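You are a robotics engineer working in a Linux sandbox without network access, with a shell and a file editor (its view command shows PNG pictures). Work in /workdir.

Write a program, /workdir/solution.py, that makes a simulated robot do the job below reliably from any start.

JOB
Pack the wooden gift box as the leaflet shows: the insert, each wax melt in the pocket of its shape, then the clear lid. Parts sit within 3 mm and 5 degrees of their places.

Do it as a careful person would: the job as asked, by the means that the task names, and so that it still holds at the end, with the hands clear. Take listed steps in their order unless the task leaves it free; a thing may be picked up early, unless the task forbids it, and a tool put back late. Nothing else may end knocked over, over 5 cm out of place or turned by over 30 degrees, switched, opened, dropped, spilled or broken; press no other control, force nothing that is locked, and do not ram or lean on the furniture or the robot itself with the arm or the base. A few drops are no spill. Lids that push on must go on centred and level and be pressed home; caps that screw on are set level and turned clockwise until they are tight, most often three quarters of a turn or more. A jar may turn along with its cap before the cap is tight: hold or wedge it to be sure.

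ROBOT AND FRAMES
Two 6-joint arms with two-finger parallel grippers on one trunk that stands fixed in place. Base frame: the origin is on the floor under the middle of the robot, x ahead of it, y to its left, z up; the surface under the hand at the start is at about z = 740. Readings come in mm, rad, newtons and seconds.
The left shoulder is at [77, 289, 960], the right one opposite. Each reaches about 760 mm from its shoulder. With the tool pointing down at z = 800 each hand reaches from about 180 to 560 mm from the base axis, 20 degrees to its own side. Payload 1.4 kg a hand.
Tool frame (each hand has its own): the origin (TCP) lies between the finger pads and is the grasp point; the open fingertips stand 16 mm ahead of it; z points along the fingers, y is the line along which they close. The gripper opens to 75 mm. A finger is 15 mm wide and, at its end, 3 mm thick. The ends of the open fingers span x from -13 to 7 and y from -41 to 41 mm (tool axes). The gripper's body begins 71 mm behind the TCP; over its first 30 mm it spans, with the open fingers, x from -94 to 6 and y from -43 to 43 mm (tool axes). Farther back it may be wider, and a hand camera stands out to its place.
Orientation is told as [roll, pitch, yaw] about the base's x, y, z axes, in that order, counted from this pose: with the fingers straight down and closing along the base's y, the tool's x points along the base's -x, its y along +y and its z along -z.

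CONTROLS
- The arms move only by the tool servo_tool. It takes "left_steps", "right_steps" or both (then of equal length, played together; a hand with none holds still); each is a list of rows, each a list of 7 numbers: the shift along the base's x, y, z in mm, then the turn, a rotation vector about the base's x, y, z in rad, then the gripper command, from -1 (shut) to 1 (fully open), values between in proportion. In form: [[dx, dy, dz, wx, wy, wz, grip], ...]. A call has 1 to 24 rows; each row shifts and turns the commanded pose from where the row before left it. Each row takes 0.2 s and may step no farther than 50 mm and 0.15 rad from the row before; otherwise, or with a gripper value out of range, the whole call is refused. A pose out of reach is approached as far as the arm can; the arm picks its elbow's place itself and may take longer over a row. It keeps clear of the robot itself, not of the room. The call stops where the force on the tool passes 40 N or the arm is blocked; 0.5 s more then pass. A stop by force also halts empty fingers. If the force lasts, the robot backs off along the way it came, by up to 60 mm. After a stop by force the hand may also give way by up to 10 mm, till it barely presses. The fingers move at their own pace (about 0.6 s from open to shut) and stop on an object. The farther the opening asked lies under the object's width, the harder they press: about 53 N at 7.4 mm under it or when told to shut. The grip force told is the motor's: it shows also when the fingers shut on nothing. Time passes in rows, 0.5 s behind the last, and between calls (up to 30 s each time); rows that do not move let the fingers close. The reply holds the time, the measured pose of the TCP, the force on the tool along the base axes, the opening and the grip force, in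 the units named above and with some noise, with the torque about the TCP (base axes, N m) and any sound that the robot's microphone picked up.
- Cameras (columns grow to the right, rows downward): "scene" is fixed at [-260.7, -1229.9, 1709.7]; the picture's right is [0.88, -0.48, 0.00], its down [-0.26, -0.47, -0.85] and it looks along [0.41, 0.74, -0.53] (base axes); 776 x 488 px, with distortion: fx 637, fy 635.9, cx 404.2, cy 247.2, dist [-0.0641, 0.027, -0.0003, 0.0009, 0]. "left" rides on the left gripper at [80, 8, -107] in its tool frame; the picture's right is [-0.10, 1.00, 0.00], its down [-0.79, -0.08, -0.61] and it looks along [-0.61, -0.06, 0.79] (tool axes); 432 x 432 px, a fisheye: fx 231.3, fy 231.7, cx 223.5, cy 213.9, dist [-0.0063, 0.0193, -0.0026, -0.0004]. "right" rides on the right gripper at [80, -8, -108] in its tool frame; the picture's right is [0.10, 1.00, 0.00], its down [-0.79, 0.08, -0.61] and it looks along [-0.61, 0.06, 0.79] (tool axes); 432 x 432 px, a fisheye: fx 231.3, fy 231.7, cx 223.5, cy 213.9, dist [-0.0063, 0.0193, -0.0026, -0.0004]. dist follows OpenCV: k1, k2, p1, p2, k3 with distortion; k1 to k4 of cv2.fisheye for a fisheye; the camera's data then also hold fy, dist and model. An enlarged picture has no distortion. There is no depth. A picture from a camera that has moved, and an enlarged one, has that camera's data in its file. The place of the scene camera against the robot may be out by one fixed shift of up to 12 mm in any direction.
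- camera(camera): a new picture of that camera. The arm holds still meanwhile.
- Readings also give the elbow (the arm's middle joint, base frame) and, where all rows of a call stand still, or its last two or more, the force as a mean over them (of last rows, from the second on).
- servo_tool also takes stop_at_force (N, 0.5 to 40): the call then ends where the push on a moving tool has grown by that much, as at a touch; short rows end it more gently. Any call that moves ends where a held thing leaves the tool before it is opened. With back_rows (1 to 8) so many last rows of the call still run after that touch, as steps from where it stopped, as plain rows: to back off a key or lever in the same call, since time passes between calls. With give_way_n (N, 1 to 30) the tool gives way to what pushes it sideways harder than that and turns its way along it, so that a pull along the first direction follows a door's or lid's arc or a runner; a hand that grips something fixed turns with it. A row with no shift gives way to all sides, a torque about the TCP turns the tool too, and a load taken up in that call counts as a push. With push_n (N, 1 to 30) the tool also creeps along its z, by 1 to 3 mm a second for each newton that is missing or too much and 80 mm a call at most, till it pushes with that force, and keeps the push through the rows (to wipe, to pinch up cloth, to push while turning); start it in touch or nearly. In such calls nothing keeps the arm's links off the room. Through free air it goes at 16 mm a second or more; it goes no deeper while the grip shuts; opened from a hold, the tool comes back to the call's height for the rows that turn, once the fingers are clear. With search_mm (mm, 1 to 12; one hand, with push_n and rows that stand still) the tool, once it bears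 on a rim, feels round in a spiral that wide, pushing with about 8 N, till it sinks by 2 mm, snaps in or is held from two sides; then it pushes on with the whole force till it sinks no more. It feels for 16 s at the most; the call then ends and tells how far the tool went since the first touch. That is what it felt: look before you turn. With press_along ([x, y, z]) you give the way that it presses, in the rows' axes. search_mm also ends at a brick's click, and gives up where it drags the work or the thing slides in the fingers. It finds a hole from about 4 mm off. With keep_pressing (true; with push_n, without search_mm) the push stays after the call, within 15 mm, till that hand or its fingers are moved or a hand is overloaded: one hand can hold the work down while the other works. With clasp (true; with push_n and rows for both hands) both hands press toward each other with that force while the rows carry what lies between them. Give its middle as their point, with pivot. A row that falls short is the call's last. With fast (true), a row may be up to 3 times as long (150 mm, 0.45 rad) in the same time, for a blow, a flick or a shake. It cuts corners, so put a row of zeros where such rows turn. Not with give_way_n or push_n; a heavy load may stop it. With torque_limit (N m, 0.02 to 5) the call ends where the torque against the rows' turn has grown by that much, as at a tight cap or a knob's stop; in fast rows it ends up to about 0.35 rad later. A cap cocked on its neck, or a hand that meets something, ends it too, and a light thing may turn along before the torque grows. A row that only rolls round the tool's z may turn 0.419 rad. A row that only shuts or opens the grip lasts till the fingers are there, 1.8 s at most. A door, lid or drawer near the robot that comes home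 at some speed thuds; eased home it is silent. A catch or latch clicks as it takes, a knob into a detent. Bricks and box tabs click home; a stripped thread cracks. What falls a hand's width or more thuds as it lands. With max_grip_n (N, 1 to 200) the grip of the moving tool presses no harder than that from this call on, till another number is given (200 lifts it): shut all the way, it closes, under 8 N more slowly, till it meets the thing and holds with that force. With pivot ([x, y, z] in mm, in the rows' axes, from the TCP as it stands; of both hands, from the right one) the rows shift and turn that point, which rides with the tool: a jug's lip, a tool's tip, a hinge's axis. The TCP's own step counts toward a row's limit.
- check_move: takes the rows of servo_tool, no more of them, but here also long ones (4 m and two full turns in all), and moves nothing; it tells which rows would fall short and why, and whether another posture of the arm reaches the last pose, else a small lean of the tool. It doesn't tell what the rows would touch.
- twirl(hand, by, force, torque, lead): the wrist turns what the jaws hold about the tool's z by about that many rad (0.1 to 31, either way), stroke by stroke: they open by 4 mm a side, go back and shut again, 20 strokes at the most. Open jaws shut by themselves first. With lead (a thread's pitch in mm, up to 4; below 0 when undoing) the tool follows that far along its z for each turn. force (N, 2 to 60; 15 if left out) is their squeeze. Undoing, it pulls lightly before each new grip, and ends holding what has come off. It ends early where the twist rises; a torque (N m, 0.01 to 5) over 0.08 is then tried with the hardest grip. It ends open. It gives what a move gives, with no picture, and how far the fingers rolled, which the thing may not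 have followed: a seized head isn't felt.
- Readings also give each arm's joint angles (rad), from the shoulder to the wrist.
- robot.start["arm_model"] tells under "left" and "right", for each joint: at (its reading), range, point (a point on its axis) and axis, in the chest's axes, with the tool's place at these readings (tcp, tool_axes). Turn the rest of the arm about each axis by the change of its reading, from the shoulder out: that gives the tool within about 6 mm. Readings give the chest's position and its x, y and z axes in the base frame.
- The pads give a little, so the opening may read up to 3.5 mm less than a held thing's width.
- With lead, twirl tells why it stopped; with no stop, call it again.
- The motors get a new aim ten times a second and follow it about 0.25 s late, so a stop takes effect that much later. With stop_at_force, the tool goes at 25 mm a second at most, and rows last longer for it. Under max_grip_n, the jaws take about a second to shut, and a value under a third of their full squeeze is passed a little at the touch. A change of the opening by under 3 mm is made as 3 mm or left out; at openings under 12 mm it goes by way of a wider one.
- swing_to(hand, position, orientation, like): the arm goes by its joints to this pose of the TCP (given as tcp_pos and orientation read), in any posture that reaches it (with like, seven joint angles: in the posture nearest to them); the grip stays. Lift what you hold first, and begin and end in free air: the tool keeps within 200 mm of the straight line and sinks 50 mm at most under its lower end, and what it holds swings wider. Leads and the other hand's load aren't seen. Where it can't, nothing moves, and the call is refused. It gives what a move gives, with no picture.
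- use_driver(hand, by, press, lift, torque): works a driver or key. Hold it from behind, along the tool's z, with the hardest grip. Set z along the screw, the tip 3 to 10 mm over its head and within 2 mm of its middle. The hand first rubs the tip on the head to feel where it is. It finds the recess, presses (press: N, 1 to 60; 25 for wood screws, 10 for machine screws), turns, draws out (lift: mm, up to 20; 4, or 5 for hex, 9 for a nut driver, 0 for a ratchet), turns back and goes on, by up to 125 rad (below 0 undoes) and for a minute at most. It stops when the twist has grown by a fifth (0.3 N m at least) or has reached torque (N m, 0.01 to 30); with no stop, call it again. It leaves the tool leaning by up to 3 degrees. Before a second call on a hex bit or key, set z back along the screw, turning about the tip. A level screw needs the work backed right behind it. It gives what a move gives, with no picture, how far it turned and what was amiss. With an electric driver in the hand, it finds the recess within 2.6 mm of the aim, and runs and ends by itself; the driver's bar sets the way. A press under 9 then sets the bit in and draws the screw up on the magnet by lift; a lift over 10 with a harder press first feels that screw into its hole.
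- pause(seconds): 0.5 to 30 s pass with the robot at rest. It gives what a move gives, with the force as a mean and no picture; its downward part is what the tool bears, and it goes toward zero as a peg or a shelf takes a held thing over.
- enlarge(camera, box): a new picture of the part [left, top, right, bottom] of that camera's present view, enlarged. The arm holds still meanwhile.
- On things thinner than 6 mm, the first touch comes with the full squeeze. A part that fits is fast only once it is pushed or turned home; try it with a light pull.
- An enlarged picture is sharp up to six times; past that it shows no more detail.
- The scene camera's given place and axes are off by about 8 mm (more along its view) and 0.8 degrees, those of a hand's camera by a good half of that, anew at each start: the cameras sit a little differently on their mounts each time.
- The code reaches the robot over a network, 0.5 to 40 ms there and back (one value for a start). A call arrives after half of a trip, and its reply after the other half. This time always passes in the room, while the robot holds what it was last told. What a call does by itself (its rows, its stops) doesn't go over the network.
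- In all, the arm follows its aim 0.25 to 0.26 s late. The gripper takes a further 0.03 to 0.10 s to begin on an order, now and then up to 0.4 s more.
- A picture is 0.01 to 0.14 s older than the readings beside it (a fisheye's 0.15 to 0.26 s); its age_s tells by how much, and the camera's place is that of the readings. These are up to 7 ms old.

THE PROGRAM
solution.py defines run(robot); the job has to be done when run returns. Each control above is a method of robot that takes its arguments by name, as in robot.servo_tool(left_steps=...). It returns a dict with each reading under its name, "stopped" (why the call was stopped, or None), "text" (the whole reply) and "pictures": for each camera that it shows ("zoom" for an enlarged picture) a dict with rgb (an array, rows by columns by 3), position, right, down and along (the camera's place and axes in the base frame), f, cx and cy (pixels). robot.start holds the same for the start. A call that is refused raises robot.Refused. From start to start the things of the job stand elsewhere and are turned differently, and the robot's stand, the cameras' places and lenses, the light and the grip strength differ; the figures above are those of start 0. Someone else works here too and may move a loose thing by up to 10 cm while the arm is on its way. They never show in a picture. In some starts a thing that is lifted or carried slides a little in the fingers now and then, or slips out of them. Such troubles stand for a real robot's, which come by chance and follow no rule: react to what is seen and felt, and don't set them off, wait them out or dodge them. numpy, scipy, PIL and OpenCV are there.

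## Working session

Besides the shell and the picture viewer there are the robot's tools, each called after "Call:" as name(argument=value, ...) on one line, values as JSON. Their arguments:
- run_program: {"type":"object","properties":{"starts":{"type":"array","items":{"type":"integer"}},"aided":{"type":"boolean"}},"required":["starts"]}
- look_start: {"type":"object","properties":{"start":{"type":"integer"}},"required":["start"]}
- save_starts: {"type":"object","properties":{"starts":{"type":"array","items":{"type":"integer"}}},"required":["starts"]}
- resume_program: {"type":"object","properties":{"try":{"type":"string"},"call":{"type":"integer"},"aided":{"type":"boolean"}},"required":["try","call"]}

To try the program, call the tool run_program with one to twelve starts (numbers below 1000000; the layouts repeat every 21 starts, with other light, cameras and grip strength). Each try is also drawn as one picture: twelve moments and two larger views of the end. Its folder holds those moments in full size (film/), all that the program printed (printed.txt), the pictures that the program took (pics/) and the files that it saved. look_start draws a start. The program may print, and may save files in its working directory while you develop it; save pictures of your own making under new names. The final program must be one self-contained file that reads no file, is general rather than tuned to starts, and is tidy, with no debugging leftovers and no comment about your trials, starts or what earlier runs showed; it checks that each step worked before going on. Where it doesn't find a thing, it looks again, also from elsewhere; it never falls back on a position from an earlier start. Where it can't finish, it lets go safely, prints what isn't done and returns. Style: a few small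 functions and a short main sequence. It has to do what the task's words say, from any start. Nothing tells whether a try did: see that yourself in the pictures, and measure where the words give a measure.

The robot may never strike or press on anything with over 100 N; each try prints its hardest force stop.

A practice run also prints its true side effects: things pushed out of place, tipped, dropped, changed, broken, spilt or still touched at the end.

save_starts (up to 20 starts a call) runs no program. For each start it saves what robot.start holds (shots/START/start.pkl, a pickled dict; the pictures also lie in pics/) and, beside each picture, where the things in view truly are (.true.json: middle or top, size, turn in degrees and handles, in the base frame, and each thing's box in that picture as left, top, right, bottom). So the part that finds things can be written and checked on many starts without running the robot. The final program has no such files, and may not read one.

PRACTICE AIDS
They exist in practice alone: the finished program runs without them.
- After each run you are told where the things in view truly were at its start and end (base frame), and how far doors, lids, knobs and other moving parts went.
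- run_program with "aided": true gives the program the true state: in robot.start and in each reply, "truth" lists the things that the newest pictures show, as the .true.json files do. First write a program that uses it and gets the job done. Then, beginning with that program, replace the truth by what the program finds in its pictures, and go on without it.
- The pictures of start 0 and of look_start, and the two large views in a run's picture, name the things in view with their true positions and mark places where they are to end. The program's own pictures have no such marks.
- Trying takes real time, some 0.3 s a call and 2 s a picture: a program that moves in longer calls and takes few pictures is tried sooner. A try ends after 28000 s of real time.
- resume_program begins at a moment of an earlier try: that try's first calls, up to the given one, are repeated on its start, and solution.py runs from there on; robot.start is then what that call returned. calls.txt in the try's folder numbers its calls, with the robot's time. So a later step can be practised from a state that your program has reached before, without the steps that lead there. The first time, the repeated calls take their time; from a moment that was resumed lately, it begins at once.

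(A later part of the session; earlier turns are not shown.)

```bash
cd /workdir && cat src/geom.py src/fit.py src/parts.py
```

```text
from itertools import product

import cv2
import numpy as np
from scipy.spatial import ConvexHull
from scipy.spatial.transform import Rotation

# ---------------------------------------------------------------- geometry (mm; poses are 4 x 4)


def unit(v):
    return v / (np.linalg.norm(v, axis=-1, keepdims=True) + 1e-12)


def pose(at=(0, 0, 0), turn=(0, 0, 0)):
    T = np.eye(4)
    T[:3, :3], T[:3, 3] = Rotation.from_rotvec(turn).as_matrix(), at
    return T


def shift(x=0, y=0, z=0):
    return pose((x, y, z))


def spin(x=0, y=0, z=0):
    return pose(turn=np.radians([x, y, z]))


def inv(T):
    return np.linalg.inv(T)


def apply(T, points):
    return np.asarray(points, float) @ T[:3, :3].T + T[:3, 3]


def rotvec(T):
    return Rotation.from_matrix(T[:3, :3]).as_rotvec()


def twist(T):
    return np.r_[rotvec(T), T[:3, 3]]


def angle(T):
    return np.degrees(np.linalg.norm(rotvec(T)))


def yaw_of(T):
    return np.degrees(np.arctan2(T[1, 0], T[0, 0]))


def tilt_of(T):
    return np.degrees(np.arccos(np.clip(T[2, 2], -1, 1)))


def levelled(T, z):
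    return shift(*T[:2, 3], z) @ spin(z=yaw_of(T))


def along_sight(eye, T, z):
    """The pose moved along the line from the eye to this height."""
    return shift(*(T[:3, 3] - eye) * (z - T[2, 3]) / (T[2, 3] - eye[2])) @ T


def wrap(degrees, period=360):
    return (degrees + period / 2) % period - period / 2


def at_height(points, z):
    return np.c_[points, np.full(len(points), z)]


def rectangle(x, y):
    return np.array([[x, -y], [x, y], [-x, y], [-x, -y]], float)


def regular(n, *radii, start=90):
    a = np.radians(start + np.arange(n * len(radii)) * 360 / (n * len(radii)))
    return np.c_[np.cos(a), np.sin(a)] * np.tile(radii, n)[:, None]


def mirrored(half):
    """The outline whose right half is given from the bottom up."""
    return np.array(list(half) + [(-x, y) for x, y in half[::-1] if x], float)


def outward(outline):
    return unit(np.roll(outline, -1, 0) - outline) @ [[0, -1], [1, 0]]


def encloses(outline, points):
    a, b = outline - points[:, None], np.roll(outline, -1, 0) - points[:, None]
    return np.abs(np.arctan2(a[..., 0] * b[..., 1] - a[..., 1] * b[..., 0], (a * b).sum(-1)).sum(1)) > 3


def grown(outline, by):
    n = outward(outline)
    m = np.roll(n, 1, 0)
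    return outline + by * (n + m) / (1 + (n * m).sum(1))[:, None]


# ---------------------------------------------------------------- edge models and fitting them to a picture


class Model:
    """The edges of a part. A row holds both ends, both faces' normals, the rounding and a colour step."""

    def __init__(self):
        self.edges, self.walls, self.tops = np.zeros((0, 17)), np.zeros((0, 6)), []

    def add(self, a, b, first, second, rounding=0, step=(0, 0, 0), crease=0):
        """Step: the colour change on entering the first face. Crease: the weight where both faces show, below 0 if concave."""
        parts = [np.broadcast_to(v, (len(a), k)) for v, k in zip((a, b, first, second, rounding, step, crease), (3, 3, 3, 3, 1, 3, 1))]
        self.edges = np.r_[self.edges, np.concatenate(parts, 1)]

    def ring(self, outline, z, first, second, **rest):
        """Level edges; the faces are given by their slope, 0 facing up, 90 outward and -90 inward."""
        n = at_height(outward(outline), 0)
        faces = [n * np.sin(s) + [0, 0, np.cos(s)] for s in np.radians([first, second])]
        a = at_height(outline, z)
        self.add(a, np.roll(a, -1, 0), *faces, **rest)

    def line(self, points, out, step, rounding=0, weight=1):
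        """A border that always shows. Without a way out it is one side of a wire."""
        points = np.array(points, float)
        self.add(points[:-1], points[1:], out, 0, rounding, step, weight)

    def wall(self, outline, low, high):
        self.walls = np.r_[self.walls, np.c_[outline, np.roll(outline, -1, 0), np.tile([low, high], (len(outline), 1))]]

    def block(self, outline, low, high, rounding, step, crease=1, foot=True):
        core, n = grown(outline, -rounding), at_height(outward(outline), 0)
        self.ring(core, high - rounding, 0, 90, rounding=rounding, step=step, crease=crease)
        if foot:
            self.ring(core, low + rounding, 90, 180, rounding=rounding, step=step)
        convex = np.cross(np.roll(n, 1, 0), n)[:, 2] > 0
        self.add(at_height(core, low + 2)[convex], at_height(core, high - 2)[convex], n[convex], np.roll(n, 1, 0)[convex], rounding, step)
        self.wall(core, low + rounding, high - rounding)
        self.tops.append((core, high - rounding))

    def joined(self, other, T):
        """This model together with another that stands level at pose T."""
        model, flat = Model(), lambda points: points @ T[:2, :2].T + T[:2, 3]
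        edges, walls = other.edges.copy(), other.walls.copy()
        for k in (0, 3, 6, 9):
            edges[:, k:k + 3] = edges[:, k:k + 3] @ T[:3, :3].T + T[:3, 3] * (k < 6)
        walls = np.c_[flat(walls[:, :2]), flat(walls[:, 2:4]), walls[:, 4:] + T[2, 3]]
        model.edges, model.walls = np.r_[self.edges, edges], np.r_[self.walls, walls]
        model.tops = self.tops + [(flat(outline), z + T[2, 3]) for outline, z in other.tops]
        return model

    def covers(self, points, eye, own=False):
        """Whether a top face lies between each point and the eye. The model's own points may lie in a pocket of that face."""
        hidden = np.zeros(len(points), bool)
        for outline, z in self.tops:
            share = (z - points[:, 2:]) / (eye[2] - points[:, 2:])
            behind = (np.abs(share[:, 0] - 0.5) < 0.5) & encloses(outline, (points + share * (eye - points))[:, :2])
            hidden |= behind & ~(own & encloses(outline, points[:, :2]))
        return hidden

    def hides(self, points, eye):
        """Whether a wall stands between each point and the eye."""
        if not len(self.walls):
            return np.zeros(len(points), bool)
        ray = eye - points
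        side, off = self.walls[:, 2:4] - self.walls[:, :2], self.walls[:, :2] - points[:, None, :2]
        det = ray[:, :1] * side[:, 1] - ray[:, 1:2] * side[:, 0] + 1e-9
        along = (off[..., 0] * side[:, 1] - off[..., 1] * side[:, 0]) / det
        across = (off[..., 0] * ray[:, 1:2] - off[..., 1] * ray[:, :1]) / det
        z = points[:, 2:] + along * ray[:, 2:]
        far = along * np.linalg.norm(ray, axis=1)[:, None] > 0.7
        return (far & (along < 1) & (across >= 0) & (across <= 1) & (z > self.walls[:, 4]) & (z < self.walls[:, 5])).any(1)

    def outline_at(self, index, share, eye):
        """Points of the edges as the eye sees them, the way out of the first face, and their weights."""
        e = self.edges[index]
        point, run = e[:, :3] + share[:, None] * (e[:, 3:6] - e[:, :3]), unit(e[:, 3:6] - e[:, :3])
        sight, first, second = unit(eye - point), e[:, 6:9], e[:, 9:12]
        a, b = (first * sight).sum(1), (second * sight).sum(1)
        both = (a > 0) & (b > 0)
        out = unit(np.cross(run, sight))
        hint = np.where(both[:, None], (second - first) * np.where(e[:, 16:] < 0, -1, 1), first + second)
        out[(out * hint).sum(1) < 0] *= -1
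        point = point + e[:, 12:13] * np.where(both[:, None], unit(first + second), out)
        weight = np.where(both, np.abs(e[:, 16]) * (np.minimum(a, b) > 0.1), (e[:, 16] >= 0) * (np.maximum(a, b) > 0))
        return point, out, np.where(second.any(1), weight, e[:, 16]), both


class View:
    """An undistorted picture with the pose of its camera."""

    def __init__(self, picture, camera):
        self.rgb = picture["rgb"].astype(np.float32)
        self.f, self.centre = picture["f"], np.array([picture["cx"], picture["cy"]])
        self.camera, self.size = camera, np.array(self.rgb.shape[1::-1])
        self.blocked = (self.rgb.max(2) < 8).astype(np.uint8)
        self.blurred = {}

    def pixels(self, points):
        p = apply(inv(self.camera), points)
        return self.f * p[..., :2] / np.maximum(p[..., 2:], 1) + self.centre

    def rays(self, pixels):
        p = (np.atleast_2d(pixels) - self.centre) / self.f
        return unit(at_height(p, 1)) @ self.camera[:3, :3].T

    def colours(self, pixels, blur=0.7):
        if blur not in self.blurred:
            self.blurred[blur] = cv2.GaussianBlur(self.rgb, (0, 0), blur)
        pixels = pixels.astype(np.float32)
        return cv2.remap(self.blurred[blur], pixels[..., 0], pixels[..., 1], cv2.INTER_LINEAR, borderMode=cv2.BORDER_REPLICATE)

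    def shows(self, pixels, margin=4):
        x, y = np.clip(np.round(pixels), 0, self.size - 1).astype(int).T
        return ((pixels > margin) & (pixels < self.size - margin)).all(1) & (self.blocked[y, x] == 0)


def samples(view, model, T, others=(), spacing=5):
    """Visible points along the model's edges: where they lie, their pixels and normals, and what to expect there."""
    e, eye = model.edges, apply(inv(T), view.camera[:3, 3])
    ends = np.clip([view.pixels(apply(T, e[:, k:k + 3])) for k in (0, 3)], -3000, 3000)
    count = np.round(np.linalg.norm(ends[1] - ends[0], axis=1) / spacing).astype(int).clip(1, 200)
    index = np.repeat(np.arange(len(e)), count)
    share = (np.arange(len(index)) - np.repeat(np.cumsum(count) - count, count) + 0.5) / count[index]
    point, out, weight, both = model.outline_at(index, share, eye)
    world = apply(T, point)
    pixel = view.pixels(world)
    keep = (weight > 0) & view.shows(pixel) & (apply(inv(view.camera), world)[:, 2] > 20)
    keep[keep] = ~(model.hides(point[keep], eye) | model.covers(point[keep], eye, True))
    for other, U in others:
        ray = apply(inv(U), world[keep]), apply(inv(U), view.camera[:3, 3])
        keep[keep] = ~(other.hides(*ray) | other.covers(*ray))
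    index, share, point, out, weight, both, pixel = (v[keep] for v in (index, share, point, out, weight, both, pixel))
    normal = unit(view.pixels(apply(T, point + 0.1 * unit(e[index, 3:6] - e[index, :3]))) - pixel) @ [[0, -1], [1, 0]]
    normal *= np.sign(((view.pixels(apply(T, point + 0.1 * out)) - pixel) * normal).sum(1))[:, None]
    return dict(index=index, share=share, point=point, pixel=pixel, normal=normal, weight=weight, step=unit(e[index, 13:16]), both=both)


def response(change, step):
    """The strength of a colour change across an edge; nothing where it goes against the expected step."""
    size, agree = np.linalg.norm(change, axis=-1), -(change * step).sum(-1)
    return np.where(np.abs(step).sum(-1) > 0, np.minimum(size, 2 * agree).clip(0), size)


def find_edges(view, s, reach):
    """For each sample, how far off the picture's edge lies (pixels) and how much that can be trusted."""
    t = np.arange(-np.ceil(reach) - 1.5, np.ceil(reach) + 1.6, 0.5 if reach < 8 else 1)
    line = s["pixel"][:, None] + t[:, None] * s["normal"][:, None]
    along = (s["normal"] @ [[0, -1], [1, 0]])[:, None]
    profile = sum(view.colours(line + k * along, 0.7 if reach < 8 else 1.2) for k in (-1.5, 0, 1.5)) / 3
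    strength = response(np.gradient(profile, t, axis=1), s["step"][:, None])
    mid = strength[:, 1:-1]
    peak = (mid >= strength[:, :-2]) & (mid > strength[:, 2:])
    best = (peak * np.sqrt(mid) * np.exp(-(t[1:-1] / reach) ** 2)).argmax(1)
    row = np.arange(len(best))
    a, b, c = (strength[row, best + k] for k in range(3))
    offset = t[best + 1] + (t[1] - t[0]) * np.clip(0.5 * (a - c) / (a - 2 * b + c - 1e-6), -1, 1)
    contrast = b / (profile.mean((1, 2)) + 30)
    return offset, peak[row, best] * np.clip(contrast / 0.03 - 0.3, 0, 1)


def fit(view, model, T, centre, doubt, others=(), reaches=(12, 9, 6, 4, 3, 2, 2)):
    """Refine the pose T, which is expected at centre with this covariance. Gives the share of edges found, the pose and its covariance."""
    prior = inv(doubt)
    for reach in reaches:
        s = samples(view, model, T, others)
        if len(s["point"]) < 12:
            return 0, T, doubt
        offset, trust = find_edges(view, s, reach)
        aim = s["pixel"] + offset[:, None] * s["normal"]
        for _ in range(4):
            C = inv(view.camera) @ T
            p = apply(C, s["point"])
            miss = ((aim - view.pixels(apply(T, s["point"]))) * s["normal"]).sum(1)
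            slope = np.c_[s["normal"], -(s["normal"] * p[:, :2]).sum(1) / p[:, 2]] * view.f / p[:, 2:] @ C[:3, :3]
            J = np.c_[np.cross(s["point"], slope), slope]
            w = s["weight"] * trust / (1 + (3 * miss / reach) ** 2) ** 2 / reach ** 2
            left = inv(J.T * w @ J + prior)
            move = left @ (J.T * w @ miss - prior @ twist(inv(centre) @ T))
            T = T @ pose(move[3:], move[:3])
    return np.average((trust > 0.3) & (np.abs(miss) < 1.3), weights=s["weight"]), T, left


def spread(degrees, mm):
    return np.diag(np.r_[np.radians(degrees), mm] ** 2)


def slide(view, model, poses, off, others=()):
    """The pose that matches best when each of the poses is slid in its own plane by up to off mm."""
    scale = view.f / np.linalg.norm(poses[0][:3, 3] - view.camera[:3, 3])
    blur = max(1.5, round(off * scale / 20))
    view.colours(np.zeros((1, 1, 2)), blur)
    image = view.blurred[blur]
    level = (image.mean(2, keepdims=True) + 30) / blur
    dy, dx = (g / level * (view.blocked == 0)[..., None] for g in np.gradient(image, axis=(0, 1)))
    span = np.linspace(-off, off, 2 * int(off * scale / blur / 1.2) + 1)
    moves = at_height(np.stack(np.meshgrid(span, span), -1).reshape(-1, 2), 0)
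    best = -1, poses[0]
    for T in poses:
        s = samples(view, model, T, others, 9)
        s = {k: v[::len(v) // 250 + 1] for k, v in s.items()}
        if len(s["point"]) < 12:
            continue
        pixels = view.pixels(apply(T, s["point"]) + (moves @ T[:3, :3].T)[:, None])
        x, y = np.clip(np.round(pixels), 0, view.size - 1).astype(int).transpose(2, 0, 1)
        change = dx[y, x] * s["normal"][:, :1] + dy[y, x] * s["normal"][:, 1:]
        score = np.minimum(response(change, s["step"]), 0.12) @ s["weight"] / s["weight"].sum()
        if score.max() > best[0]:
            best = score.max(), T @ shift(*moves[score.argmax()])
    return best[1]


# ---------------------------------------------------------------- the parts (each has its origin in the middle of its foot)

TABLE = 740
BRIGHT, DARK, WOOD, GOLD, RED = (1, 1, 1), (-1, -1, -1), (1, 0, -1), (1, 0.7, -1.7), (2, -1.3, -0.7)
FLOOR, RIM = 6, 18  # heights of the box
PLATE, POCKET, RIB = 12, 4, 28  # heights of the insert
MELT = 22
LID, BOW = 38.1, 54  # heights of the lid
POCKETS = {  # in the leaflet's order: place in the insert, outline, colour of the melt
    "star": ((62, 32), regular(5, 22.26, 12.87), (225, 195, 30)),
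    "hexagon": ((0, 32), regular(6, 20.62, start=0), (215, 130, 45)),
    "heart": ((-62, 32), mirrored([(0, -19.25), (12.88, -6.5), (19.01, 3.85), (17.34, 12.69), (7.94, 18.02), (3.62, 16.57), (0, 12.85)]), (225, 130, 170)),
    "triangle": ((62, -32), mirrored([(16.7, -13.7), (20.29, -7.32), (3.8, 21.26)]), (150, 100, 215)),
    "square": ((0, -32), rectangle(17.52, 17.52), (100, 170, 100)),
    "drop": ((-62, -32), mirrored([(4.57, -18.81), (12.15, -13.65), (15.49, -5.13), (13.47, 3.69), (0, 23.69)]), (100, 160, 225)),
}
TURNS = {"star": 5, "hexagon": 6, "triangle": 3, "square": 4}  # ways round in which a melt fits


def melt_outline(name):
    if name == "square":
        return mirrored([(14, -16.5), (16.5, -14), (16.5, 14), (14, 16.5)])
    return grown(POCKETS[name][1], -1)


def melt_model(name):
    model, colour = Model(), np.array(POCKETS[name][2], float)
    model.block(melt_outline(name), 0, MELT, 0.9, colour - colour.mean(), 0.4)
    return model


def insert_model():
    model = Model()
    model.block(rectangle(95, 61.9), 0, PLATE, 0.5, BRIGHT, 0.5, foot=False)
    model.ring(rectangle(95, 62), 1, 90, 180, step=BRIGHT)
    model.block(rectangle(40, 2), PLATE - 1, RIB, 1, (0, 0, 0), 0, foot=False)
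    for place, outline, _ in POCKETS.values():
        low, high = outline + place, grown(outline, 0.88) + place
        model.ring(high, PLATE, 0, -54, step=BRIGHT, crease=0.4)
        model.ring(low, PLATE - 1.25, -54, -90, step=BRIGHT, crease=1)
        model.ring(low, POCKET + 0.15, -90, 0, step=BRIGHT, crease=-0.6)
        model.wall(low, POCKET, PLATE - 1)
        model.wall(high, PLATE - 1, PLATE)
    return model


def box_model():
    model, base = Model(), rectangle(106, 73)
    model.block(base, 0, FLOOR - 0.3, 0.3, WOOD, 0)
    model.tops.clear()
    model.ring(grown(base, -3.9), RIM - 2, 45, 90, step=WOOD, crease=1)
    model.ring(grown(base, -5.9), RIM, 0, 45)
    model.ring(grown(base, -9.9), RIM - 1.5, -45, -90, step=WOOD, crease=1)
    model.ring(grown(base, -9.9), FLOOR, -90, 0, crease=-0.3)
    for inset, high in ((3.9, RIM - 2), (5.9, RIM), (8.4, RIM), (9.9, RIM - 1.5)):
        model.wall(grown(base, -inset), 0, high)
    return model


def lid_model():
    model, band = Model(), at_height(rectangle(104.8, 71.7)[[0, 1, 2, 3, 0]], 2.8)
    model.line(band, 0, GOLD, 0.95)
    model.line(band[::-1], 0, GOLD, 0.95)
    for x in (1, -1):
        model.wall(np.array([(105 * x, -7), (105 * x, 7)]), 0, LID - 1)
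        model.line([(106.3 * x, -5, LID), (106.3 * x, 5, LID)], (x, 0, 0), RED)
        for y in (1, -1):
            model.line([(40 * x, 6 * y, LID), (106.3 * x, 6 * y, LID), (106.3 * x, 6 * y, 2)], (0, y, 0), RED)
    return model


FINGER = np.array([(-22.9, 0, -6), (-4.85, 0, 16), (6.3, 0, 16), (7, 2.65, 16), (5.9, 6.5, -4), (6.7, 10.8, -20)])  # tool frame


def fingers_model(gap):
    model = Model()
    for side in (1, -1):
        points = (FINGER + [0, gap / 2, 0]) * [1, side, 1]
        for k, out in enumerate([(0, -side, 0), (0, -side, 0), (1, 0, 1), (0, side, 0), (0, side, 0)]):
            model.line(points[k:k + 2], out, DARK)
    return model
```

```bash
cd /workdir && cat src/things.py src/spot.py src/arm.py src/hand.py
```

```text
class Thing:
    """A part of the job. Its pose is kept relative to its holder: a hand, another thing or the table (None)."""

    def __init__(self, name, model, solids, turns, pinches=(), base=None, place=None, depth=0, squeeze=25):
        self.name, self.model, self.solids = name, model, solids
        self.turns = [spin(z=k * 360 / turns) for k in range(turns)]
        self.base, self.place, self.depth, self.squeeze = base, place, depth, squeeze
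        self.grips = [(finger_pose(tip, heading + flip, lean), width)
                      for tip, heading, width in pinches for flip in (0, 180) for lean in range(0, 51, 3)]
        self.outline, self.height = solids[0]
        self.large = np.abs(self.outline).max() > 50
        self.holder, self.local, self.lost, self.home = None, shift(450, 0, TABLE), True, None

    @property
    def pose(self):
        return self.holder.pose @ self.local if self.holder else self.local

    @pose.setter
    def pose(self, T):
        self.local = inv(self.holder.pose) @ T if self.holder else T

    def pass_to(self, holder):
        T, self.holder = self.pose, holder
        self.pose = T

    def corners(self):
        return apply(self.pose, np.r_[at_height(self.outline, 0), at_height(self.outline, self.height)])

    def rim(self):
        """Points round the foot, in the thing's own frame."""
        ends = at_height(self.outline, 0)
        return np.concatenate(np.linspace(ends, np.roll(ends, -1, 0), 10 if self.large else 2, endpoint=False))

    def distances(self, points):
        """For each solid, how far the points lie outside it."""
        p = apply(inv(self.pose), points)
        return [np.maximum((p[..., :2] @ outward(outline).T - (outline * outward(outline)).sum(1)).max(-1), p[..., 2] - top)
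                for outline, top in self.solids]

    def goal(self):
        """The nearest of the poses in which the thing is packed."""
        return min((self.base.pose @ self.place @ turn for turn in self.turns), key=lambda T: angle(inv(T) @ self.pose))

    def misfit(self):
        """How far the worst corner is off sideways, and the lowest and highest corner's height over its place."""
        corners = at_height(self.outline, 0)
        off = apply(inv(self.goal()) @ self.pose, corners) - corners
        return np.linalg.norm(off[:, :2], axis=1).max(), off[:, 2].min(), off[:, 2].max()


def finger_pose(tip, heading, lean):
    """The tool's pose for pads centred over the tip point and reaching down to it."""
    rise = 7 * np.cos(np.radians(lean)) + 7.5 * np.sin(np.radians(lean))
    return shift(*tip) @ shift(z=rise) @ spin(z=heading) @ spin(y=-lean) @ DOWN @ shift(1, 0, -9)


def stable_pinches(hull, z):
    """Ways to pinch a convex outline between one of its flats and what lies across from it."""
    for a, b, n in zip(hull, np.roll(hull, -1, 0), outward(hull)):
        depth, along = (a - hull) @ n, unit(b - a)
        across = hull[depth > depth.max() - 0.4].mean(0)
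        if (b - a) @ along > 7 and a @ along + 1 < across @ along < b @ along - 1:
            yield (*(across + n * depth.max() / 2), z), np.degrees(np.arctan2(along[1], along[0])), depth.max()


def make_things():
    box = Thing("box", box_model(), [(rectangle(106, 73), RIM)], 2)
    by_rib, by_pockets = ((0, 0, PLATE + 3), 0, 4), ((-33, -36, POCKET + 0.8), 90, 31)
    insert = Thing("insert", insert_model(), [(rectangle(95, 62), PLATE), (rectangle(40, 2), RIB)], 1,
                   [by_rib, by_pockets], box, shift(z=FLOOR), RIM - FLOOR, 50)
    melts = []
    for name, (place, _, _) in POCKETS.items():
        hull = melt_outline(name)[ConvexHull(melt_outline(name)).vertices]
        melts.append(Thing(name, melt_model(name), [(hull, MELT)], TURNS.get(name, 1), stable_pinches(hull, 10.5),
                           insert, shift(*place, POCKET), PLATE - POCKET))
    lid = Thing("lid", lid_model(), [(rectangle(106, 73), LID), (rectangle(38, 15), BOW)], 2,
                [((0, 0, LID + 3), 0, 18)], box, shift(z=FLOOR), RIM - FLOOR, 40)
    return box, insert, melts, lid


# ---------------------------------------------------------------- spotting things by colour and size

SHADES = {  # hue, its tolerance, least and most saturation, least brightness against the table's
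    "box": (27, 14, 0.33, 1, 0), "insert": (0, 180, 0, 0.33, 1.45), "lid": (350, 14, 0.36, 1, 0),
    "star": (49, 12, 0.4, 1, 0), "hexagon": (28, 9, 0.45, 1, 0), "heart": (338, 18, 0.2, 0.65, 0),
    "triangle": (268, 28, 0.22, 1, 0), "square": (122, 38, 0.18, 1, 0), "drop": (210, 14, 0.32, 1, 0),
}
CELL = 4
GRID = np.stack(np.meshgrid(np.arange(140, 780, CELL), np.arange(-620, 620, CELL)), -1)


def stencil(thing, yaw):
    """Weights for the top view: above 0 where the thing shows its colour, below 0 round it."""
    outlines = [rectangle(106, 6), rectangle(38, 12)] if thing.name == "lid" else [thing.outline]
    half = int(np.linalg.norm(outlines[0], axis=1).max() / CELL) + 5
    inside = np.zeros((2 * half + 1,) * 2, np.uint8)
    for outline in outlines:
        corners = apply(spin(z=yaw), at_height(grown(outline, -2), 0))[:, :2] / CELL + half
        cv2.fillPoly(inside, [np.round(corners * 16).astype(np.int32)], 1, shift=4)
    near, far = (cv2.dilate(inside, cv2.getStructuringElement(cv2.MORPH_ELLIPSE, (k, k))) for k in (5, 11))
    return (inside / inside.sum() - (far - near) / (far - near).sum()).astype(np.float32)


def likely_poses(view, thing):
    """The few poses on the table at which the picture's colours suit the thing best."""
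    pixels = view.pixels(np.dstack([GRID, np.full(GRID.shape[:2], TABLE + thing.height * (0.6 if thing.height == MELT else 1))]))
    seen = view.shows(pixels.reshape(-1, 2)).reshape(GRID.shape[:2]) & (np.linalg.norm(GRID - view.camera[:2, 3], axis=-1) < 420)
    hue, saturation, value = cv2.cvtColor(view.colours(pixels) / 255, cv2.COLOR_RGB2HSV).transpose(2, 0, 1)
    shade, tolerance, pale, strong, bright = SHADES[thing.name]
    suits = seen & (np.abs(wrap(hue - shade)) <= tolerance) & (saturation >= pale) & (saturation <= strong)
    suits &= value > max(0.1, bright * np.percentile(value[seen], 35))
    yaws = range(0, 180, 5) if thing.large else [0]
    scores = np.array([cv2.filter2D(suits.astype(np.float32), -1, stencil(thing, yaw)) for yaw in yaws])
    for _ in range(3):
        k, row, column = np.unravel_index(scores.argmax(), scores.shape)
        if scores[k, row, column] > 0.4:
            yield shift(*GRID[row, column], TABLE) @ spin(z=yaws[k])
        scores[:, np.linalg.norm(GRID - GRID[row, column], axis=-1) < (80 if thing.large else 30)] = 0


# ---------------------------------------------------------------- the arms

SIDE = {"left": 1, "right": -1}
UPPER, FORE, WRIST, HAND, CRANK = 264, np.hypot(245, 60), 74, 166.3, 44
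DOWN = spin(y=180)


def tool_pose(side, q):
    """Joints: base, shoulder, elbow, wrist pitch, wrist yaw, roll."""
    q = np.degrees(q)
    return (shift(60, 300 * SIDE[side], 960) @ spin(z=q[0]) @ shift(20) @ spin(y=q[1]) @ shift(z=UPPER) @ spin(y=q[2] - 90)
            @ shift(245, 0, 60) @ spin(y=q[3]) @ shift(WRIST) @ spin(z=q[4]) @ spin(x=q[5]) @ shift(HAND, 0, -CRANK) @ spin(y=90))


def joints(side, T):
    """The joints for tool poses (any number of them), and how far the arm is stretched."""
    x, z = T[..., :3, 0], T[..., :3, 2]
    w = T[..., :3, 3] - HAND * z - CRANK * x - [60, 300 * SIDE[side], 960]
    base = np.arctan2(w[..., 1], w[..., 0])
    c, s = np.cos(base), np.sin(base)
    pitch = np.arctan2(-z[..., 2], z[..., 0] * c + z[..., 1] * s)
    yaw = np.arcsin(np.clip(z[..., 1] * c - z[..., 0] * s, -1, 1))
    under = -np.stack([np.sin(pitch) * c, np.sin(pitch) * s, np.cos(pitch)], -1)
    roll = np.arctan2((x * np.cross(z, under)).sum(-1), (x * under).sum(-1))
    out, up = np.hypot(w[..., 0], w[..., 1]) - 20 - WRIST * np.cos(pitch), w[..., 2] + WRIST * np.sin(pitch)
    stretch = np.hypot(out, up)
    shoulder = np.arctan2(out, up) - np.arccos(np.clip((UPPER ** 2 + stretch ** 2 - FORE ** 2) / (2 * UPPER * stretch), -1, 1))
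    elbow = np.arccos(np.clip((stretch ** 2 - UPPER ** 2 - FORE ** 2) / (2 * UPPER * FORE), -1, 1)) + np.arctan2(60, 245)
    return np.stack([base, shoulder, elbow, pitch - shoulder - elbow + np.pi / 2, yaw, roll], -1), stretch


def jacobian(side, q, local):
    """How each joint turns and shifts a pose that rides on the tool, in that pose's own axes."""
    T = tool_pose(side, q) @ local
    return np.array([twist(inv(T) @ tool_pose(side, q + d) @ local) for d in np.eye(6) * 1e-4]).T / 1e-4


LIMITS = np.array([[-2, -0.6, 0.3, -1.45, -1.45, -1.97], [2, 1.95, 2.9, 1.45, 1.45, 1.97]])
REACH = 505
FRICTION = np.array([4.5, 20, 10, 18, 14, 12]) / 1000  # how far each joint trails its command (rad)
SAG = np.array([0, 0, -9, 2, 0, 2]) / 1000
BACKLASH = np.array([3.5, 2, 3, 3.5, 4, 4]) / 1000
SLIP = np.array([1.5, 3, 3.5, 3, 2, 2]) / 1000  # scatter of where each joint stops
DOUBT = np.diag([10, 15, 20, 40, 30, 45]) ** 2 / 1e6  # of the joints' offsets
LEVEL = [0, 1, 5]  # tilts and height in a twist
FINE = np.array([1, 1.2, 1.8, 2.5, 3, 5]) / 1000  # joint errors that aren't worth a move


def camera_pose(picture):
    T = shift(*picture["position"])
    T[:3, :3] = Rotation.from_matrix(np.c_[picture["right"], picture["down"], picture["along"]]).as_matrix()
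    return T


def hand_points(gap):
    """Points on the fingers (first left, then right), the gripper's body and its camera, in the tool frame."""
    finger = np.array([(6.5, 0, 16), (-5, 0, 16), (6.5, 3, 16), (-5, 3, 16), (6.5, 5, 6), (-13, 4, 6), (6.5, 7, -4), (-22, 0, -4),
                       (6.5, 11, -20), (-35, 6, -20), (6.5, 0, -71), (6.5, 32, -71), (-40, 32, -71), (-80, 0, -71)]) + [0, gap / 2, 0]
    body = [(x, y, -71) for x in (6, -94) for y in (-60, 60)]
    camera = [(x, y, z) for x in (68, 92) for y in (-20, 20) for z in (-95, -119)]
    return finger, finger * [1, -1, 1], np.array(body, float), np.array(camera, float)


class Stopped(Exception):
    """A step went wrong and has to be begun again."""


class Hand:
    """An arm and its camera. The pose is that of the motors, corrected for joint offsets and backlash."""

    def __init__(self, robot, side):
        self.robot, self.side, self.lens = robot, side, robot.start["pictures"][side]
        self.aim, self.gap, self.grip = self.reading(robot.start), robot.start[side + "_finger_gap"], 1
        self.mount = inv(self.aim) @ camera_pose(self.lens)
        self.motors, self.play, self.offsets = joints(side, self.aim)[0], np.zeros(6), np.zeros(6)
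        self.sag, self.friction, self.doubt = SAG, FRICTION, DOUBT

    def reading(self, reply):
        T = shift(*reply[self.side + "_tcp_pos"])
        T[:3, :3] = Rotation.from_euler("xyz", reply[self.side + "_orientation"]).as_matrix()
        return T @ DOWN

    def note(self, reply):
        q, sign = reply[self.side + "_joint angles"], SIDE[self.side]
        motors = np.array([-sign * q[0], q[1], q[3], q[4], sign * (q[5] - np.pi / 2), -sign * q[6]])
        self.play, self.motors = np.clip(self.play + motors - self.motors, -BACKLASH, BACKLASH), motors
        self.gap = reply[self.side + "_finger_gap"]

    @property
    def links(self):
        return self.motors - self.play + self.offsets

    @property
    def pose(self):
        return tool_pose(self.side, self.links)

    def send(self, poses, **options):
        """Command the poses, one a row."""
        rows = []
        for A, B in zip([self.aim, *poses], poses):
            step = np.r_[B[:3, 3] - A[:3, 3], rotvec(B @ inv(A))]
            count = int(max(np.linalg.norm(step[:3]) / 49, np.linalg.norm(step[3:]) / 0.148)) + 1
            rows += [[*(step / count).tolist(), self.grip]] * count
        self.aim = poses[-1]
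        for k in range(0, len(rows), 24):
            reply = self.robot.servo_tool(**{self.side + "_steps": rows[k:k + 24]}, **options)
            self.note(reply)
            if reply["stopped"]:
                self.aim = self.reading(reply)
                raise Stopped(reply["stopped"])

    def follow(self, path, learn=False):
        """Go through the joint angles, with each joint's command leading by its friction and backlash."""
        change = path[-1] - self.links
        turn = np.sign(change) * (np.abs(change) > FINE)
        motors = np.where(turn, path - self.offsets + turn * BACKLASH, self.motors)
        lead = self.sag + turn * self.friction
        self.send([tool_pose(self.side, q + lead) for q in [*motors, motors[-1], motors[-1]]])
        if learn:
            short = np.abs(turn) * (motors[-1] - self.motors)
            self.sag = np.clip(self.sag + 0.3 * short, SAG - FRICTION, SAG + FRICTION)
            self.friction = np.clip(self.friction + 0.25 * turn * short, 0.7 * FRICTION, 1.4 * FRICTION)

    def move(self, goal, step=20, straight=True, learn=False):
        self.follow(way(self.side, self.pose, goal, step, straight), learn)

    def correction(self, goal, part):
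        """The change of the fewest joints that brings the held part to the goal, and how far the shoulder alone would leave it off."""
        aim, radius = joints(self.side, goal @ inv(part.local))[0], np.abs(part.outline).max()
        J = jacobian(self.side, aim, part.local) * np.c_[[10 + radius / 3, 10 + radius / 3, radius, 1, 1, 3]]
        off, across = J @ (self.links - aim), np.eye(6) - np.outer(unit(J[:, 1]), unit(J[:, 1]))
        choices = np.array([moving for moving in product((0, 1), repeat=6) if moving[1]])
        changes = -np.linalg.pinv(J * choices[:, None]) @ off
        cost = ((off + changes @ J.T) ** 2).sum(1) + choices @ ((across @ J * SLIP) ** 2).sum(0) + (changes ** 2).sum(1) * 300
        return changes[1 + cost[1:].argmin()], np.linalg.norm(across @ off)

    def swoop(self, change, down, learn=False):
        """Change the joints, and the shoulder so much more that the tool ends this far down."""
        lever = np.linalg.norm(self.pose[:2, 3] - [60, 300 * SIDE[self.side]]) - 20
        change = change + np.eye(6)[1] * down / lever
        self.follow(self.links + np.linspace(0, 1, int(np.abs(change).max() / 0.008) + 3)[:, None] * change, learn)

    def settle(self, goal, within=0.7, tries=5):
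        for _ in range(tries):
            self.move(goal, 6, learn=True)
            off = inv(goal) @ self.pose
            if np.linalg.norm(off[:3, 3]) < within and angle(off) < 0.7:
                break

    def rise(self, by, step=6):
        self.move(shift(z=by) @ self.pose, step)

    def is_empty(self):
        self.send([self.aim] * 4)
        return self.gap < 2

    def open(self, gap):
        self.grip = float(np.clip(gap / 37.5 - 1, -1, 1))
        self.send([self.aim] * 2)

    def shut(self, force):
        self.grip = -1
        self.send([self.aim] * 6, max_grip_n=force)

    def zoom(self, middle, size):
        """An enlarged picture of a square window (in focal lengths), with the gripper marked as blocking it."""
        ends = np.array([(-size / 2, 0), (size / 2, 0)]) + middle
        pixels = self.lens["f"] * np.arctan(np.linalg.norm(ends, axis=1))[:, None] * unit(ends) + [self.lens["cx"], self.lens["cy"]]
        (left, right), row = pixels[:, 0].clip(0, 431), pixels[:, 1].mean().clip(10, 420)
        reply = self.robot.enlarge(camera=self.side, box=[int(v) for v in (left, row - 10, right, row + 10)])
        view = View(reply["pictures"]["zoom"], self.pose @ self.mount)
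        for points in hand_points(self.gap - 1.5)[:3]:
            cv2.fillConvexPoly(view.blocked, cv2.convexHull(view.pixels(apply(self.pose, points)).round().astype(np.int32)), 1)
        view.blocked = cv2.dilate(view.blocked, np.ones((5, 5), np.uint8))
        return view

    def look(self, points, margin=0.06):
        """A picture that covers the points as far as the lens allows."""
        p = apply(inv(self.pose @ self.mount), points)
        p = np.clip(p[:, :2] / np.maximum(p[:, 2:], 20), [-1.4, -1.2], [1.4, 0.4])
        return self.zoom((p.min(0) + p.max(0)) / 2, np.clip(np.ptp(p, axis=0).max() + 2 * margin, 0.3, 2))

    def find_fingers(self):
        """Measure where the camera sits from the fingertips in its picture."""
        view, model = self.zoom((0, -0.1), 0.95), fingers_model(self.gap)
        view.blocked[:] = 0
        T = slide(view, model, [self.pose @ shift(z=z) for z in range(-12, 13, 2)], 9)
        T = shift(*T[:3, 3] - self.pose[:3, 3]) @ self.pose
        found, T, _ = fit(view, model, T, T, spread([0.02] * 3, [4] * 3), reaches=(8, 6, 4, 3, 2, 2))
        if found > 0.5:
            self.mount = inv(T) @ view.camera
        return found > 0.5

    def sway(self, T):
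        """How the joints' offsets show in the tilt and height of a thing that lies level, and the covariance of these."""
        J = jacobian(self.side, self.links, inv(self.pose) @ T)[LEVEL]
        return J, J @ (self.doubt + np.eye(6) * 0.003 ** 2) @ J.T + np.diag([0.006, 0.006, 1]) ** 2

    def calibrate(self, seen, left, height):
        """Correct the offsets by a thing that lies level at this height, seen with this covariance; gives its corrected pose."""
        relative, level = inv(self.pose) @ seen, levelled(seen, height)
        J, before = self.sway(level)
        doubt = self.doubt + np.eye(6) * 0.003 ** 2
        gain = doubt @ J.T @ inv(before)
        self.offsets = self.offsets - gain @ twist(inv(level) @ seen)[LEVEL]
        self.doubt = doubt - gain @ (before - left[np.ix_(LEVEL, LEVEL)]) @ gain.T
        return self.pose @ relative


def way(side, A, B, step, straight):
    """Joint angles from pose A to pose B that start and end gently: along a straight line, or joint by joint."""
    a, b = joints(side, np.array([A, B]))[0]
    turn = np.linalg.norm(rotvec(B @ inv(A))) if straight else np.abs(b - a) @ [1, 0, 0, 0, 1, 1] + abs((b - a)[1:4].sum())
    count = int(max(np.linalg.norm((B - A)[:3, 3]) / step, turn / 0.08, np.abs(b - a).max() / 0.12)) + 1
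    shares = (1 - np.cos(np.linspace(0, np.pi, count + 1))) / 2
    if not straight:
        return a + shares[:, None] * (b - a)
    poses = [pose(A[:3, 3] + s * (B - A)[:3, 3], s * rotvec(B @ inv(A))) @ pose(turn=rotvec(A)) for s in shares]
    return joints(side, np.array(poses))[0]
```

```bash
cd /workdir && cat src/plan.py src/steps.py src/main.py
```

```text
# ---------------------------------------------------------------- choosing grips


def placed(poses, points):
    return points @ np.swapaxes(poses[..., :3, :3], -1, -2) + poses[..., None, :3, 3]


def clearances(points, things):
    """The least distance of each set of points (last but one axis) from each solid of the things."""
    return np.array([d.min(-1) for thing in things for d in thing.distances(points)] + [np.full(points.shape[:-2], 999)])


def opening(width):
    return width + 14


def strain(side, poses):
    """How awkward the tool poses are for the arm; endless where they are out of its reach."""
    q, stretch = joints(side, poses)
    within = (stretch < REACH) & (q > LIMITS[0]).all(-1) & (q < LIMITS[1]).all(-1)
    lean = np.degrees(np.arccos(-poses[..., 2, 2].clip(-1, 1)))
    camera_x = placed(poses, np.array([[80, 0, -107]]))[..., 0, 0]
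    cost = ((stretch - 480).clip(0) / 25) ** 2 + (lean / 45) ** 4 + (q[..., 5] / 2.5) ** 2 + ((150 - camera_x).clip(0) / 20) ** 2
    return np.where(within, cost, np.inf)


def grip_costs(grips, poses, others=()):
    """The cost of holding a part, by its pose, the arm and the grip; it rises where the others are in the hand's way."""
    tools = np.array(poses)[:, None] @ np.array([grip for grip, _ in grips])
    cost = np.stack([strain(side, tools) for side in SIDE], 1)
    if others:
        points = placed(tools, np.array([np.concatenate(hand_points(opening(width))) for _, width in grips]))
        cost += (((5 - clearances(points, others)).clip(0) / 3) ** 3).sum(0).clip(0, 1000)[:, None]
    return cost


def end_costs(part, grips, others, nearer=0):
    """The same for the part in its place, by the way round that it goes in. Held by its rib, the insert would hide the box."""
    poses = [shift(-nearer) @ part.base.pose @ part.place @ turn for turn in part.turns]
    cost = grip_costs(grips, poses, [thing for thing in others if thing.name != "box" and not nearer])
    return np.where([width > 8 for _, width in grips], cost, np.inf)


def free_poses(part, box, others):
    """Poses in front of the box or beside it in which the part and the fingers have room, and how crowded they are."""
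    xs, ys = (range(-140, 1, 20), range(-260, 261, 20)) if part.large else (range(-215, -110, 20), range(-240, 241, 30))
    poses = np.array([shift(*box.home + (x, y), TABLE) @ spin(z=yaw) for x in xs for y in ys for yaw in range(0, 360, 15)])
    room = clearances(placed(poses, np.r_[part.rim(), part.rim() / 2]), others).min(0)
    need = 15 if part.large else 25
    return poses[room > need / 2], ((need - room[room > need / 2]).clip(0) / 5) ** 2


def plan(part, box, others, regrip=False):
    """The arm, grip and target pose for the part, and whether that is its place or a spot to take it again from."""
    if isinstance(part.holder, Hand):
        grips = [(inv(part.local), part.holder.gap)]
        start = np.array([[0 if side == part.holder.side else np.inf] for side in SIDE])
    else:
        grips, start = part.grips, grip_costs(part.grips, [part.pose], others)[0]
    best_end = end_costs(part, part.grips, others).min(0)
    targets = [part.base.pose @ part.place @ turn for turn in part.turns]
    cost = start + end_costs(part, grips, others) + (1000 if regrip else 0)
    if cost.min() > best_end.min() + 3:
        spots, crowding = free_poses(part, box, others)
        onward = (grip_costs(part.grips, spots) + best_end).min((1, 2)) + crowding + 1.5
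        onward += np.linalg.norm(spots[:, :3, 3] - part.pose[:3, 3], axis=1) / 400
        targets, cost = [*targets, *spots], np.r_[cost, start + grip_costs(grips, spots) + onward[:, None, None]]
    if cost.min() == np.inf:
        raise Stopped(f"the {part.name} or its place is out of reach")
    target, arm, grip = np.unravel_index(cost.argmin(), cost.shape)
    return list(SIDE)[arm], grips[grip], targets[target], target < len(part.turns)


# ---------------------------------------------------------------- the steps

PARK = {side: shift(290, 390 * sign, 940) @ spin(z=-15 * sign) @ DOWN for side, sign in SIDE.items()}
LOOKOUTS = [(side, shift(x, y * SIDE[side], 930) @ spin(y=-lean) @ DOWN)
            for spots in ([(460, 170, 10), (330, 170, 0)], [(540, 120, 18), (480, 300, 10), (330, 300, 0), (400, 30, 5)])
            for side in SIDE for x, y, lean in spots]


class Job:
    def __init__(self, robot):
        self.hands = {side: Hand(robot, side) for side in SIDE}
        self.box, self.insert, self.melts, self.lid = make_things()
        self.things = [self.box, self.insert, self.lid, *self.melts]
        self.drawn = 0

    def others(self, *parts):
        return [thing for thing in self.things if thing not in parts and not thing.lost]

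    # ---- moving

    def travel(self, hand, goal):
        """Go to the goal, high enough to pass over everything."""
        load = [thing for thing in self.things if thing.holder is hand]
        points = np.concatenate([*hand_points(hand.gap), *(apply(thing.local, thing.rim()) for thing in load)])
        for top in min(hand.pose[2, 3], goal[2, 3]) + np.arange(0, 151, 10):
            A, B = (shift(z=max(0, top - T[2, 3])) @ T for T in (hand.pose, goal))
            path = placed(np.array([tool_pose(hand.side, q) for q in way(hand.side, A, B, 15, False)]), points)
            if path[..., 2].min() > TABLE + 20 and clearances(path, self.others(*load)).min() > 14:
                break
        if top > hand.pose[2, 3] + 2:
            hand.move(A, 12)
        hand.move(B, 22, straight=False)
        if top > goal[2, 3] + 2:
            hand.move(goal, 12)

    def park(self, hand):
        if np.linalg.norm((hand.pose - PARK[hand.side])[:3, 3]) > 30:
            hand.rise(max(0, 860 - hand.pose[2, 3]), 15)
            self.travel(hand, PARK[hand.side])

    def use(self, side):
        """The hand of that side, with the other one out of its way."""
        for hand in self.hands.values():
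            if hand.side != side:
                self.park(hand)
        return self.hands[side]

    # ---- seeing

    def measure(self, hand, view, thing, off, loose=False, turns=None, need=0.6):
        """Fit the thing to the picture within some mm of where it is expected. A loose thing may lie tilted."""
        level, eye = not loose and thing.holder is not hand, view.camera[:3, 3]
        expected = levelled(thing.pose, self.floor(thing)) if level else thing.pose
        others = [(other.model, other.pose) for other in self.others(thing)]
        turns = turns or [spin(z=k * off * (0.15 if thing.large else 0.5)) for k in range(-2, 3)]
        reach, floor = view.f * off / np.linalg.norm(expected[:3, 3] - eye), expected[2, 3]
        steps = round(np.sqrt(hand.sway(expected)[1][2, 2]) / 3.5 - 0.4) if level else 0
        starts = [expected]
        for z in floor + 7 * np.arange(-steps, steps + 1):
            slid = slide(view, thing.model, [along_sight(eye, expected, z) @ turn for turn in turns], reach, others)
            starts.append(along_sight(eye, levelled(slid, slid[2, 3]), z) if level else slid)

        def refine(T, **options):
            if not level:
                return fit(view, thing.model, T, T, spread([6, 6, 8], [5, 5, 5]), others, **options)
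            centre, doubt = along_sight(eye, levelled(T, T[2, 3]), floor), spread([0, 0, 10], [20, 20, 0])
            doubt[np.ix_(LEVEL, LEVEL)] = hand.sway(centre)[1]
            return fit(view, thing.model, T, centre, doubt, others, **options)

        found, T, left = best = max(map(refine, starts), key=lambda result: result[0])
        if 0.4 < found < 0.85:
            beside = [refine(T @ shift(*step), reaches=(5, 4, 3, 2, 2)) for step in regular(5, 1.4)]
            found, T, left = max([best, *beside], key=lambda result: result[0])
        if found < need:
            return False
        if level:
            T = hand.calibrate(T, left, floor)
            view.camera = hand.pose @ hand.mount
        thing.pose, thing.lost = T, False
        return True

    def floor(self, thing):
        """The height on which the thing stands."""
        if thing is self.insert:
            return TABLE + (FLOOR if self.box.holder else 0)
        return TABLE if thing is self.box or not thing.holder else self.floor(thing.base) + thing.place[2, 3]

    def check(self, hand, thing, off, loose=False):
        """Look at the thing, and again more widely; it counts as lost if it isn't there."""
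        if not any(self.measure(hand, hand.look(thing.corners(), reach / 90), thing, reach, loose) for reach in (off, 2 * off)):
            thing.lost = thing.holder is not hand
            raise Stopped(f"the {thing.name} isn't where it was")

    def survey(self, hand):
        """Look for the lost things from where the hand is."""
        view = hand.zoom((0, -0.35), 1.8)
        for thing in (thing for thing in self.things if thing.lost):
            yaws = (0, 180, -5, 5, 175, 185) if thing.large else range(0, 360 // len(thing.turns), 12)
            last = thing.pose
            for thing.pose in likely_poses(view, thing):
                if self.measure(hand, hand.look(thing.corners()), thing, 16, turns=[spin(z=yaw) for yaw in yaws], need=0.68):
                    view.camera = hand.pose @ hand.mount
                    break
            else:
                thing.pose = last

    def search(self):
        """Go from one lookout to the next till nothing is lost."""
        for side, lookout in LOOKOUTS:
            if not any(thing.lost for thing in self.things):
                break
            hand = self.use(side)
            self.travel(hand, lookout)
            self.survey(hand)
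        if not self.box.lost and self.box.home is None:
            self.box.home = self.box.pose[:2, 3]
        if not self.box.holder and yaw_of(self.box.pose) > 0:
            self.box.pose = self.box.pose @ spin(z=180)

    def sight(self, hand, part, off):
        """Measure the part and what it goes into in one picture; gives the part's misfit."""
        guide = self.box if part is self.insert else self.insert
        view = hand.look(np.r_[part.corners(), apply(part.pose, at_height(rectangle(50, 50), 0))])
        if not self.measure(hand, view, part, 4, loose=True):
            self.check(hand, part, 8, loose=True)
        if not self.measure(hand, view, guide, off):
            self.check(hand, guide, 2 * off)
        return part.misfit()

    # ---- handling

    def pick(self, hand, part, grip, width):
        hand.open(opening(width))
        self.travel(hand, shift(z=45) @ part.pose @ grip)
        planned = part.pose
        self.check(hand, part, 14)
        if np.linalg.norm((part.pose - planned)[:3, 3]) > 30 or angle(inv(planned) @ part.pose) > 15:
            raise Stopped(f"the {part.name} has moved")
        hand.settle(shift(z=18) @ part.pose @ grip, 2)
        for _ in range(4):
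            self.check(hand, part, 5)
            if np.linalg.norm((part.pose @ grip - hand.pose)[:3, 3]) < 1.8:
                break
            hand.settle(part.pose @ grip, 1)
        hand.shut(part.squeeze)
        if abs(hand.gap - width) > min(6, 0.6 * width):
            raise Stopped(f"the fingers missed the {part.name}")
        part.pass_to(hand)
        hand.rise(22)
        self.check(hand, part, 5)

    def let_go(self, hand, part):
        part.pass_to(None)
        hand.open(hand.gap + 12)
        hand.rise(30)

    def put_down(self, hand, part, spot):
        self.travel(hand, shift(z=25) @ spot @ inv(part.local))
        self.measure(hand, hand.look(part.corners()), part, 6)
        hand.settle(spot @ inv(part.local), 1.5, 2)
        self.let_go(hand, part)
        self.check(hand, part, 8)

    def put_in(self, hand, part, goal):
        """Line the part up just over its place and lower it by the shoulder alone; gives whether it then sits right."""
        self.travel(hand, goal @ shift(z=part.depth + 24) @ inv(part.local))
        self.sight(hand, part, 14)
        for bias in (0, 0, 1.3, -1.3, 0, 2.5, -2.5):
            self.line_up(hand, part, bias)
            hand.swoop(0, part.misfit()[2] - part.depth + 6)
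            if self.sight(hand, part, 4)[2] < part.depth - 2.5:
                self.let_go(hand, part)
                aside, _, high = self.sight(hand, part, 6)
                return aside < 3 and high < 2.5
            hand.swoop(0, -8)
            self.sight(hand, part, 4)
        raise Stopped(f"the {part.name} doesn't go in")

    def line_up(self, hand, part, bias):
        """Correct by the joints' readings and check by eye, till the part hovers right. The bias shifts it along the line of sight."""
        for attempt in range(8):
            mouth = shift(*bias * unit((part.pose - hand.pose @ hand.mount)[:3, 3] * [1, 1, 0])) @ part.goal() @ shift(z=part.depth)
            within = (1.1 if part.large else 0.7) + 0.1 * attempt
            for nudges in range(8):
                change, off = hand.correction(mouth, part)
                if off < within and (nudges or part.misfit()[1] < part.depth + 11):
                    break
                hand.swoop(change, -7 if part.large else -5.5, learn=True)
            if not nudges:
                break
            self.sight(hand, part, 4)

    def recover(self, part):
        """After a step that went wrong: bring the hands up, and give up as lost what has left the fingers."""
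        for hand in self.hands.values():
            if hand.grip == -1 and (part.holder is not hand or hand.is_empty()):
                part.pass_to(None)
                part.lost = True
                hand.open(hand.gap + 12)
            if hand.pose[2, 3] < TABLE + 110:
                hand.rise(35)

    def pack(self, part):
        """Bring the part into its place, with a new try after each mishap."""
        mishaps = 0
        for _ in range(12):
            try:
                self.search()
                if part.lost or part.base.lost:
                    break
                if not part.holder:
                    self.draw_near(part)
                    side, grip, _, _ = plan(part, self.box, self.others(part))
                    self.pick(self.use(side), part, *grip)
                    mishaps = 0
                side, _, target, final = plan(part, self.box, self.others(part), regrip=mishaps > 1)
                if not final:
                    self.put_down(self.use(side), part, target)
                elif self.put_in(self.use(side), part, target):
                    (self.box if part is self.insert else part).pass_to(self.insert)
                    return True
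            except Stopped as trouble:
                print(trouble)
                mishaps += 1
                self.recover(part)
        return False

    # ---- bringing the box within reach

    def shove(self, tip, leans, gap, by):
        """Slide the box away from the robot, or toward it, with both fingertips at this point of the insert's frame."""
        grips = [(finger_pose(tip, 90, lean), gap) for lean in leans]
        cost = grip_costs(grips, [self.insert.pose, self.insert.pose @ shift(y=by)]).sum(0)
        arm, k = np.unravel_index(cost.argmin(), cost.shape)
        hand = self.use(list(SIDE)[arm])
        hand.open(gap)
        self.travel(hand, shift(z=45) @ self.insert.pose @ grips[k][0])
        self.check(hand, self.insert, 12)
        before = self.insert.pose
        hand.settle(before @ grips[k][0], 1.5)
        hand.move(before @ shift(y=by + 8 * np.sign(by)) @ grips[k][0], 5)
        self.insert.pose = before @ shift(y=by)
        hand.move(before @ shift(y=by) @ grips[k][0], 5)
        hand.rise(45)
        self.check(hand, self.insert, 12)
        self.drawn -= (inv(before) @ self.insert.pose)[1, 3]

    def draw_near(self, part):
        """Draw the box nearer by the insert's rib if the arms reach the part's place badly and the table is free."""
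        loose = [thing for thing in self.others(self.insert) if not thing.holder]
        nearer = 0
        while part is not self.insert and nearer < 170 and end_costs(part, part.grips, (), nearer).min() > (0.7 if part.large else 2.6):
            if clearances(apply(shift(-nearer - 10) @ self.box.pose, self.box.rim()), loose).min() < 8:
                break
            nearer += 10
        if nearer > 10:
            self.shove((0, 22, PLATE + 3), range(24, 51, 3), 54, -nearer)

    def push_back(self):
        if self.drawn > 25:
            self.shove((0, -89, -2), [46], 60, self.drawn)


def run(robot):
    job = Job(robot)
    for hand in job.hands.values():
        hand.find_fingers()
    for part in [job.insert, *job.melts, job.lid]:
        if not job.pack(part):
            print("not done:", part.name)
            return
    job.push_back()
    for hand in job.hands.values():
        job.park(hand)
```

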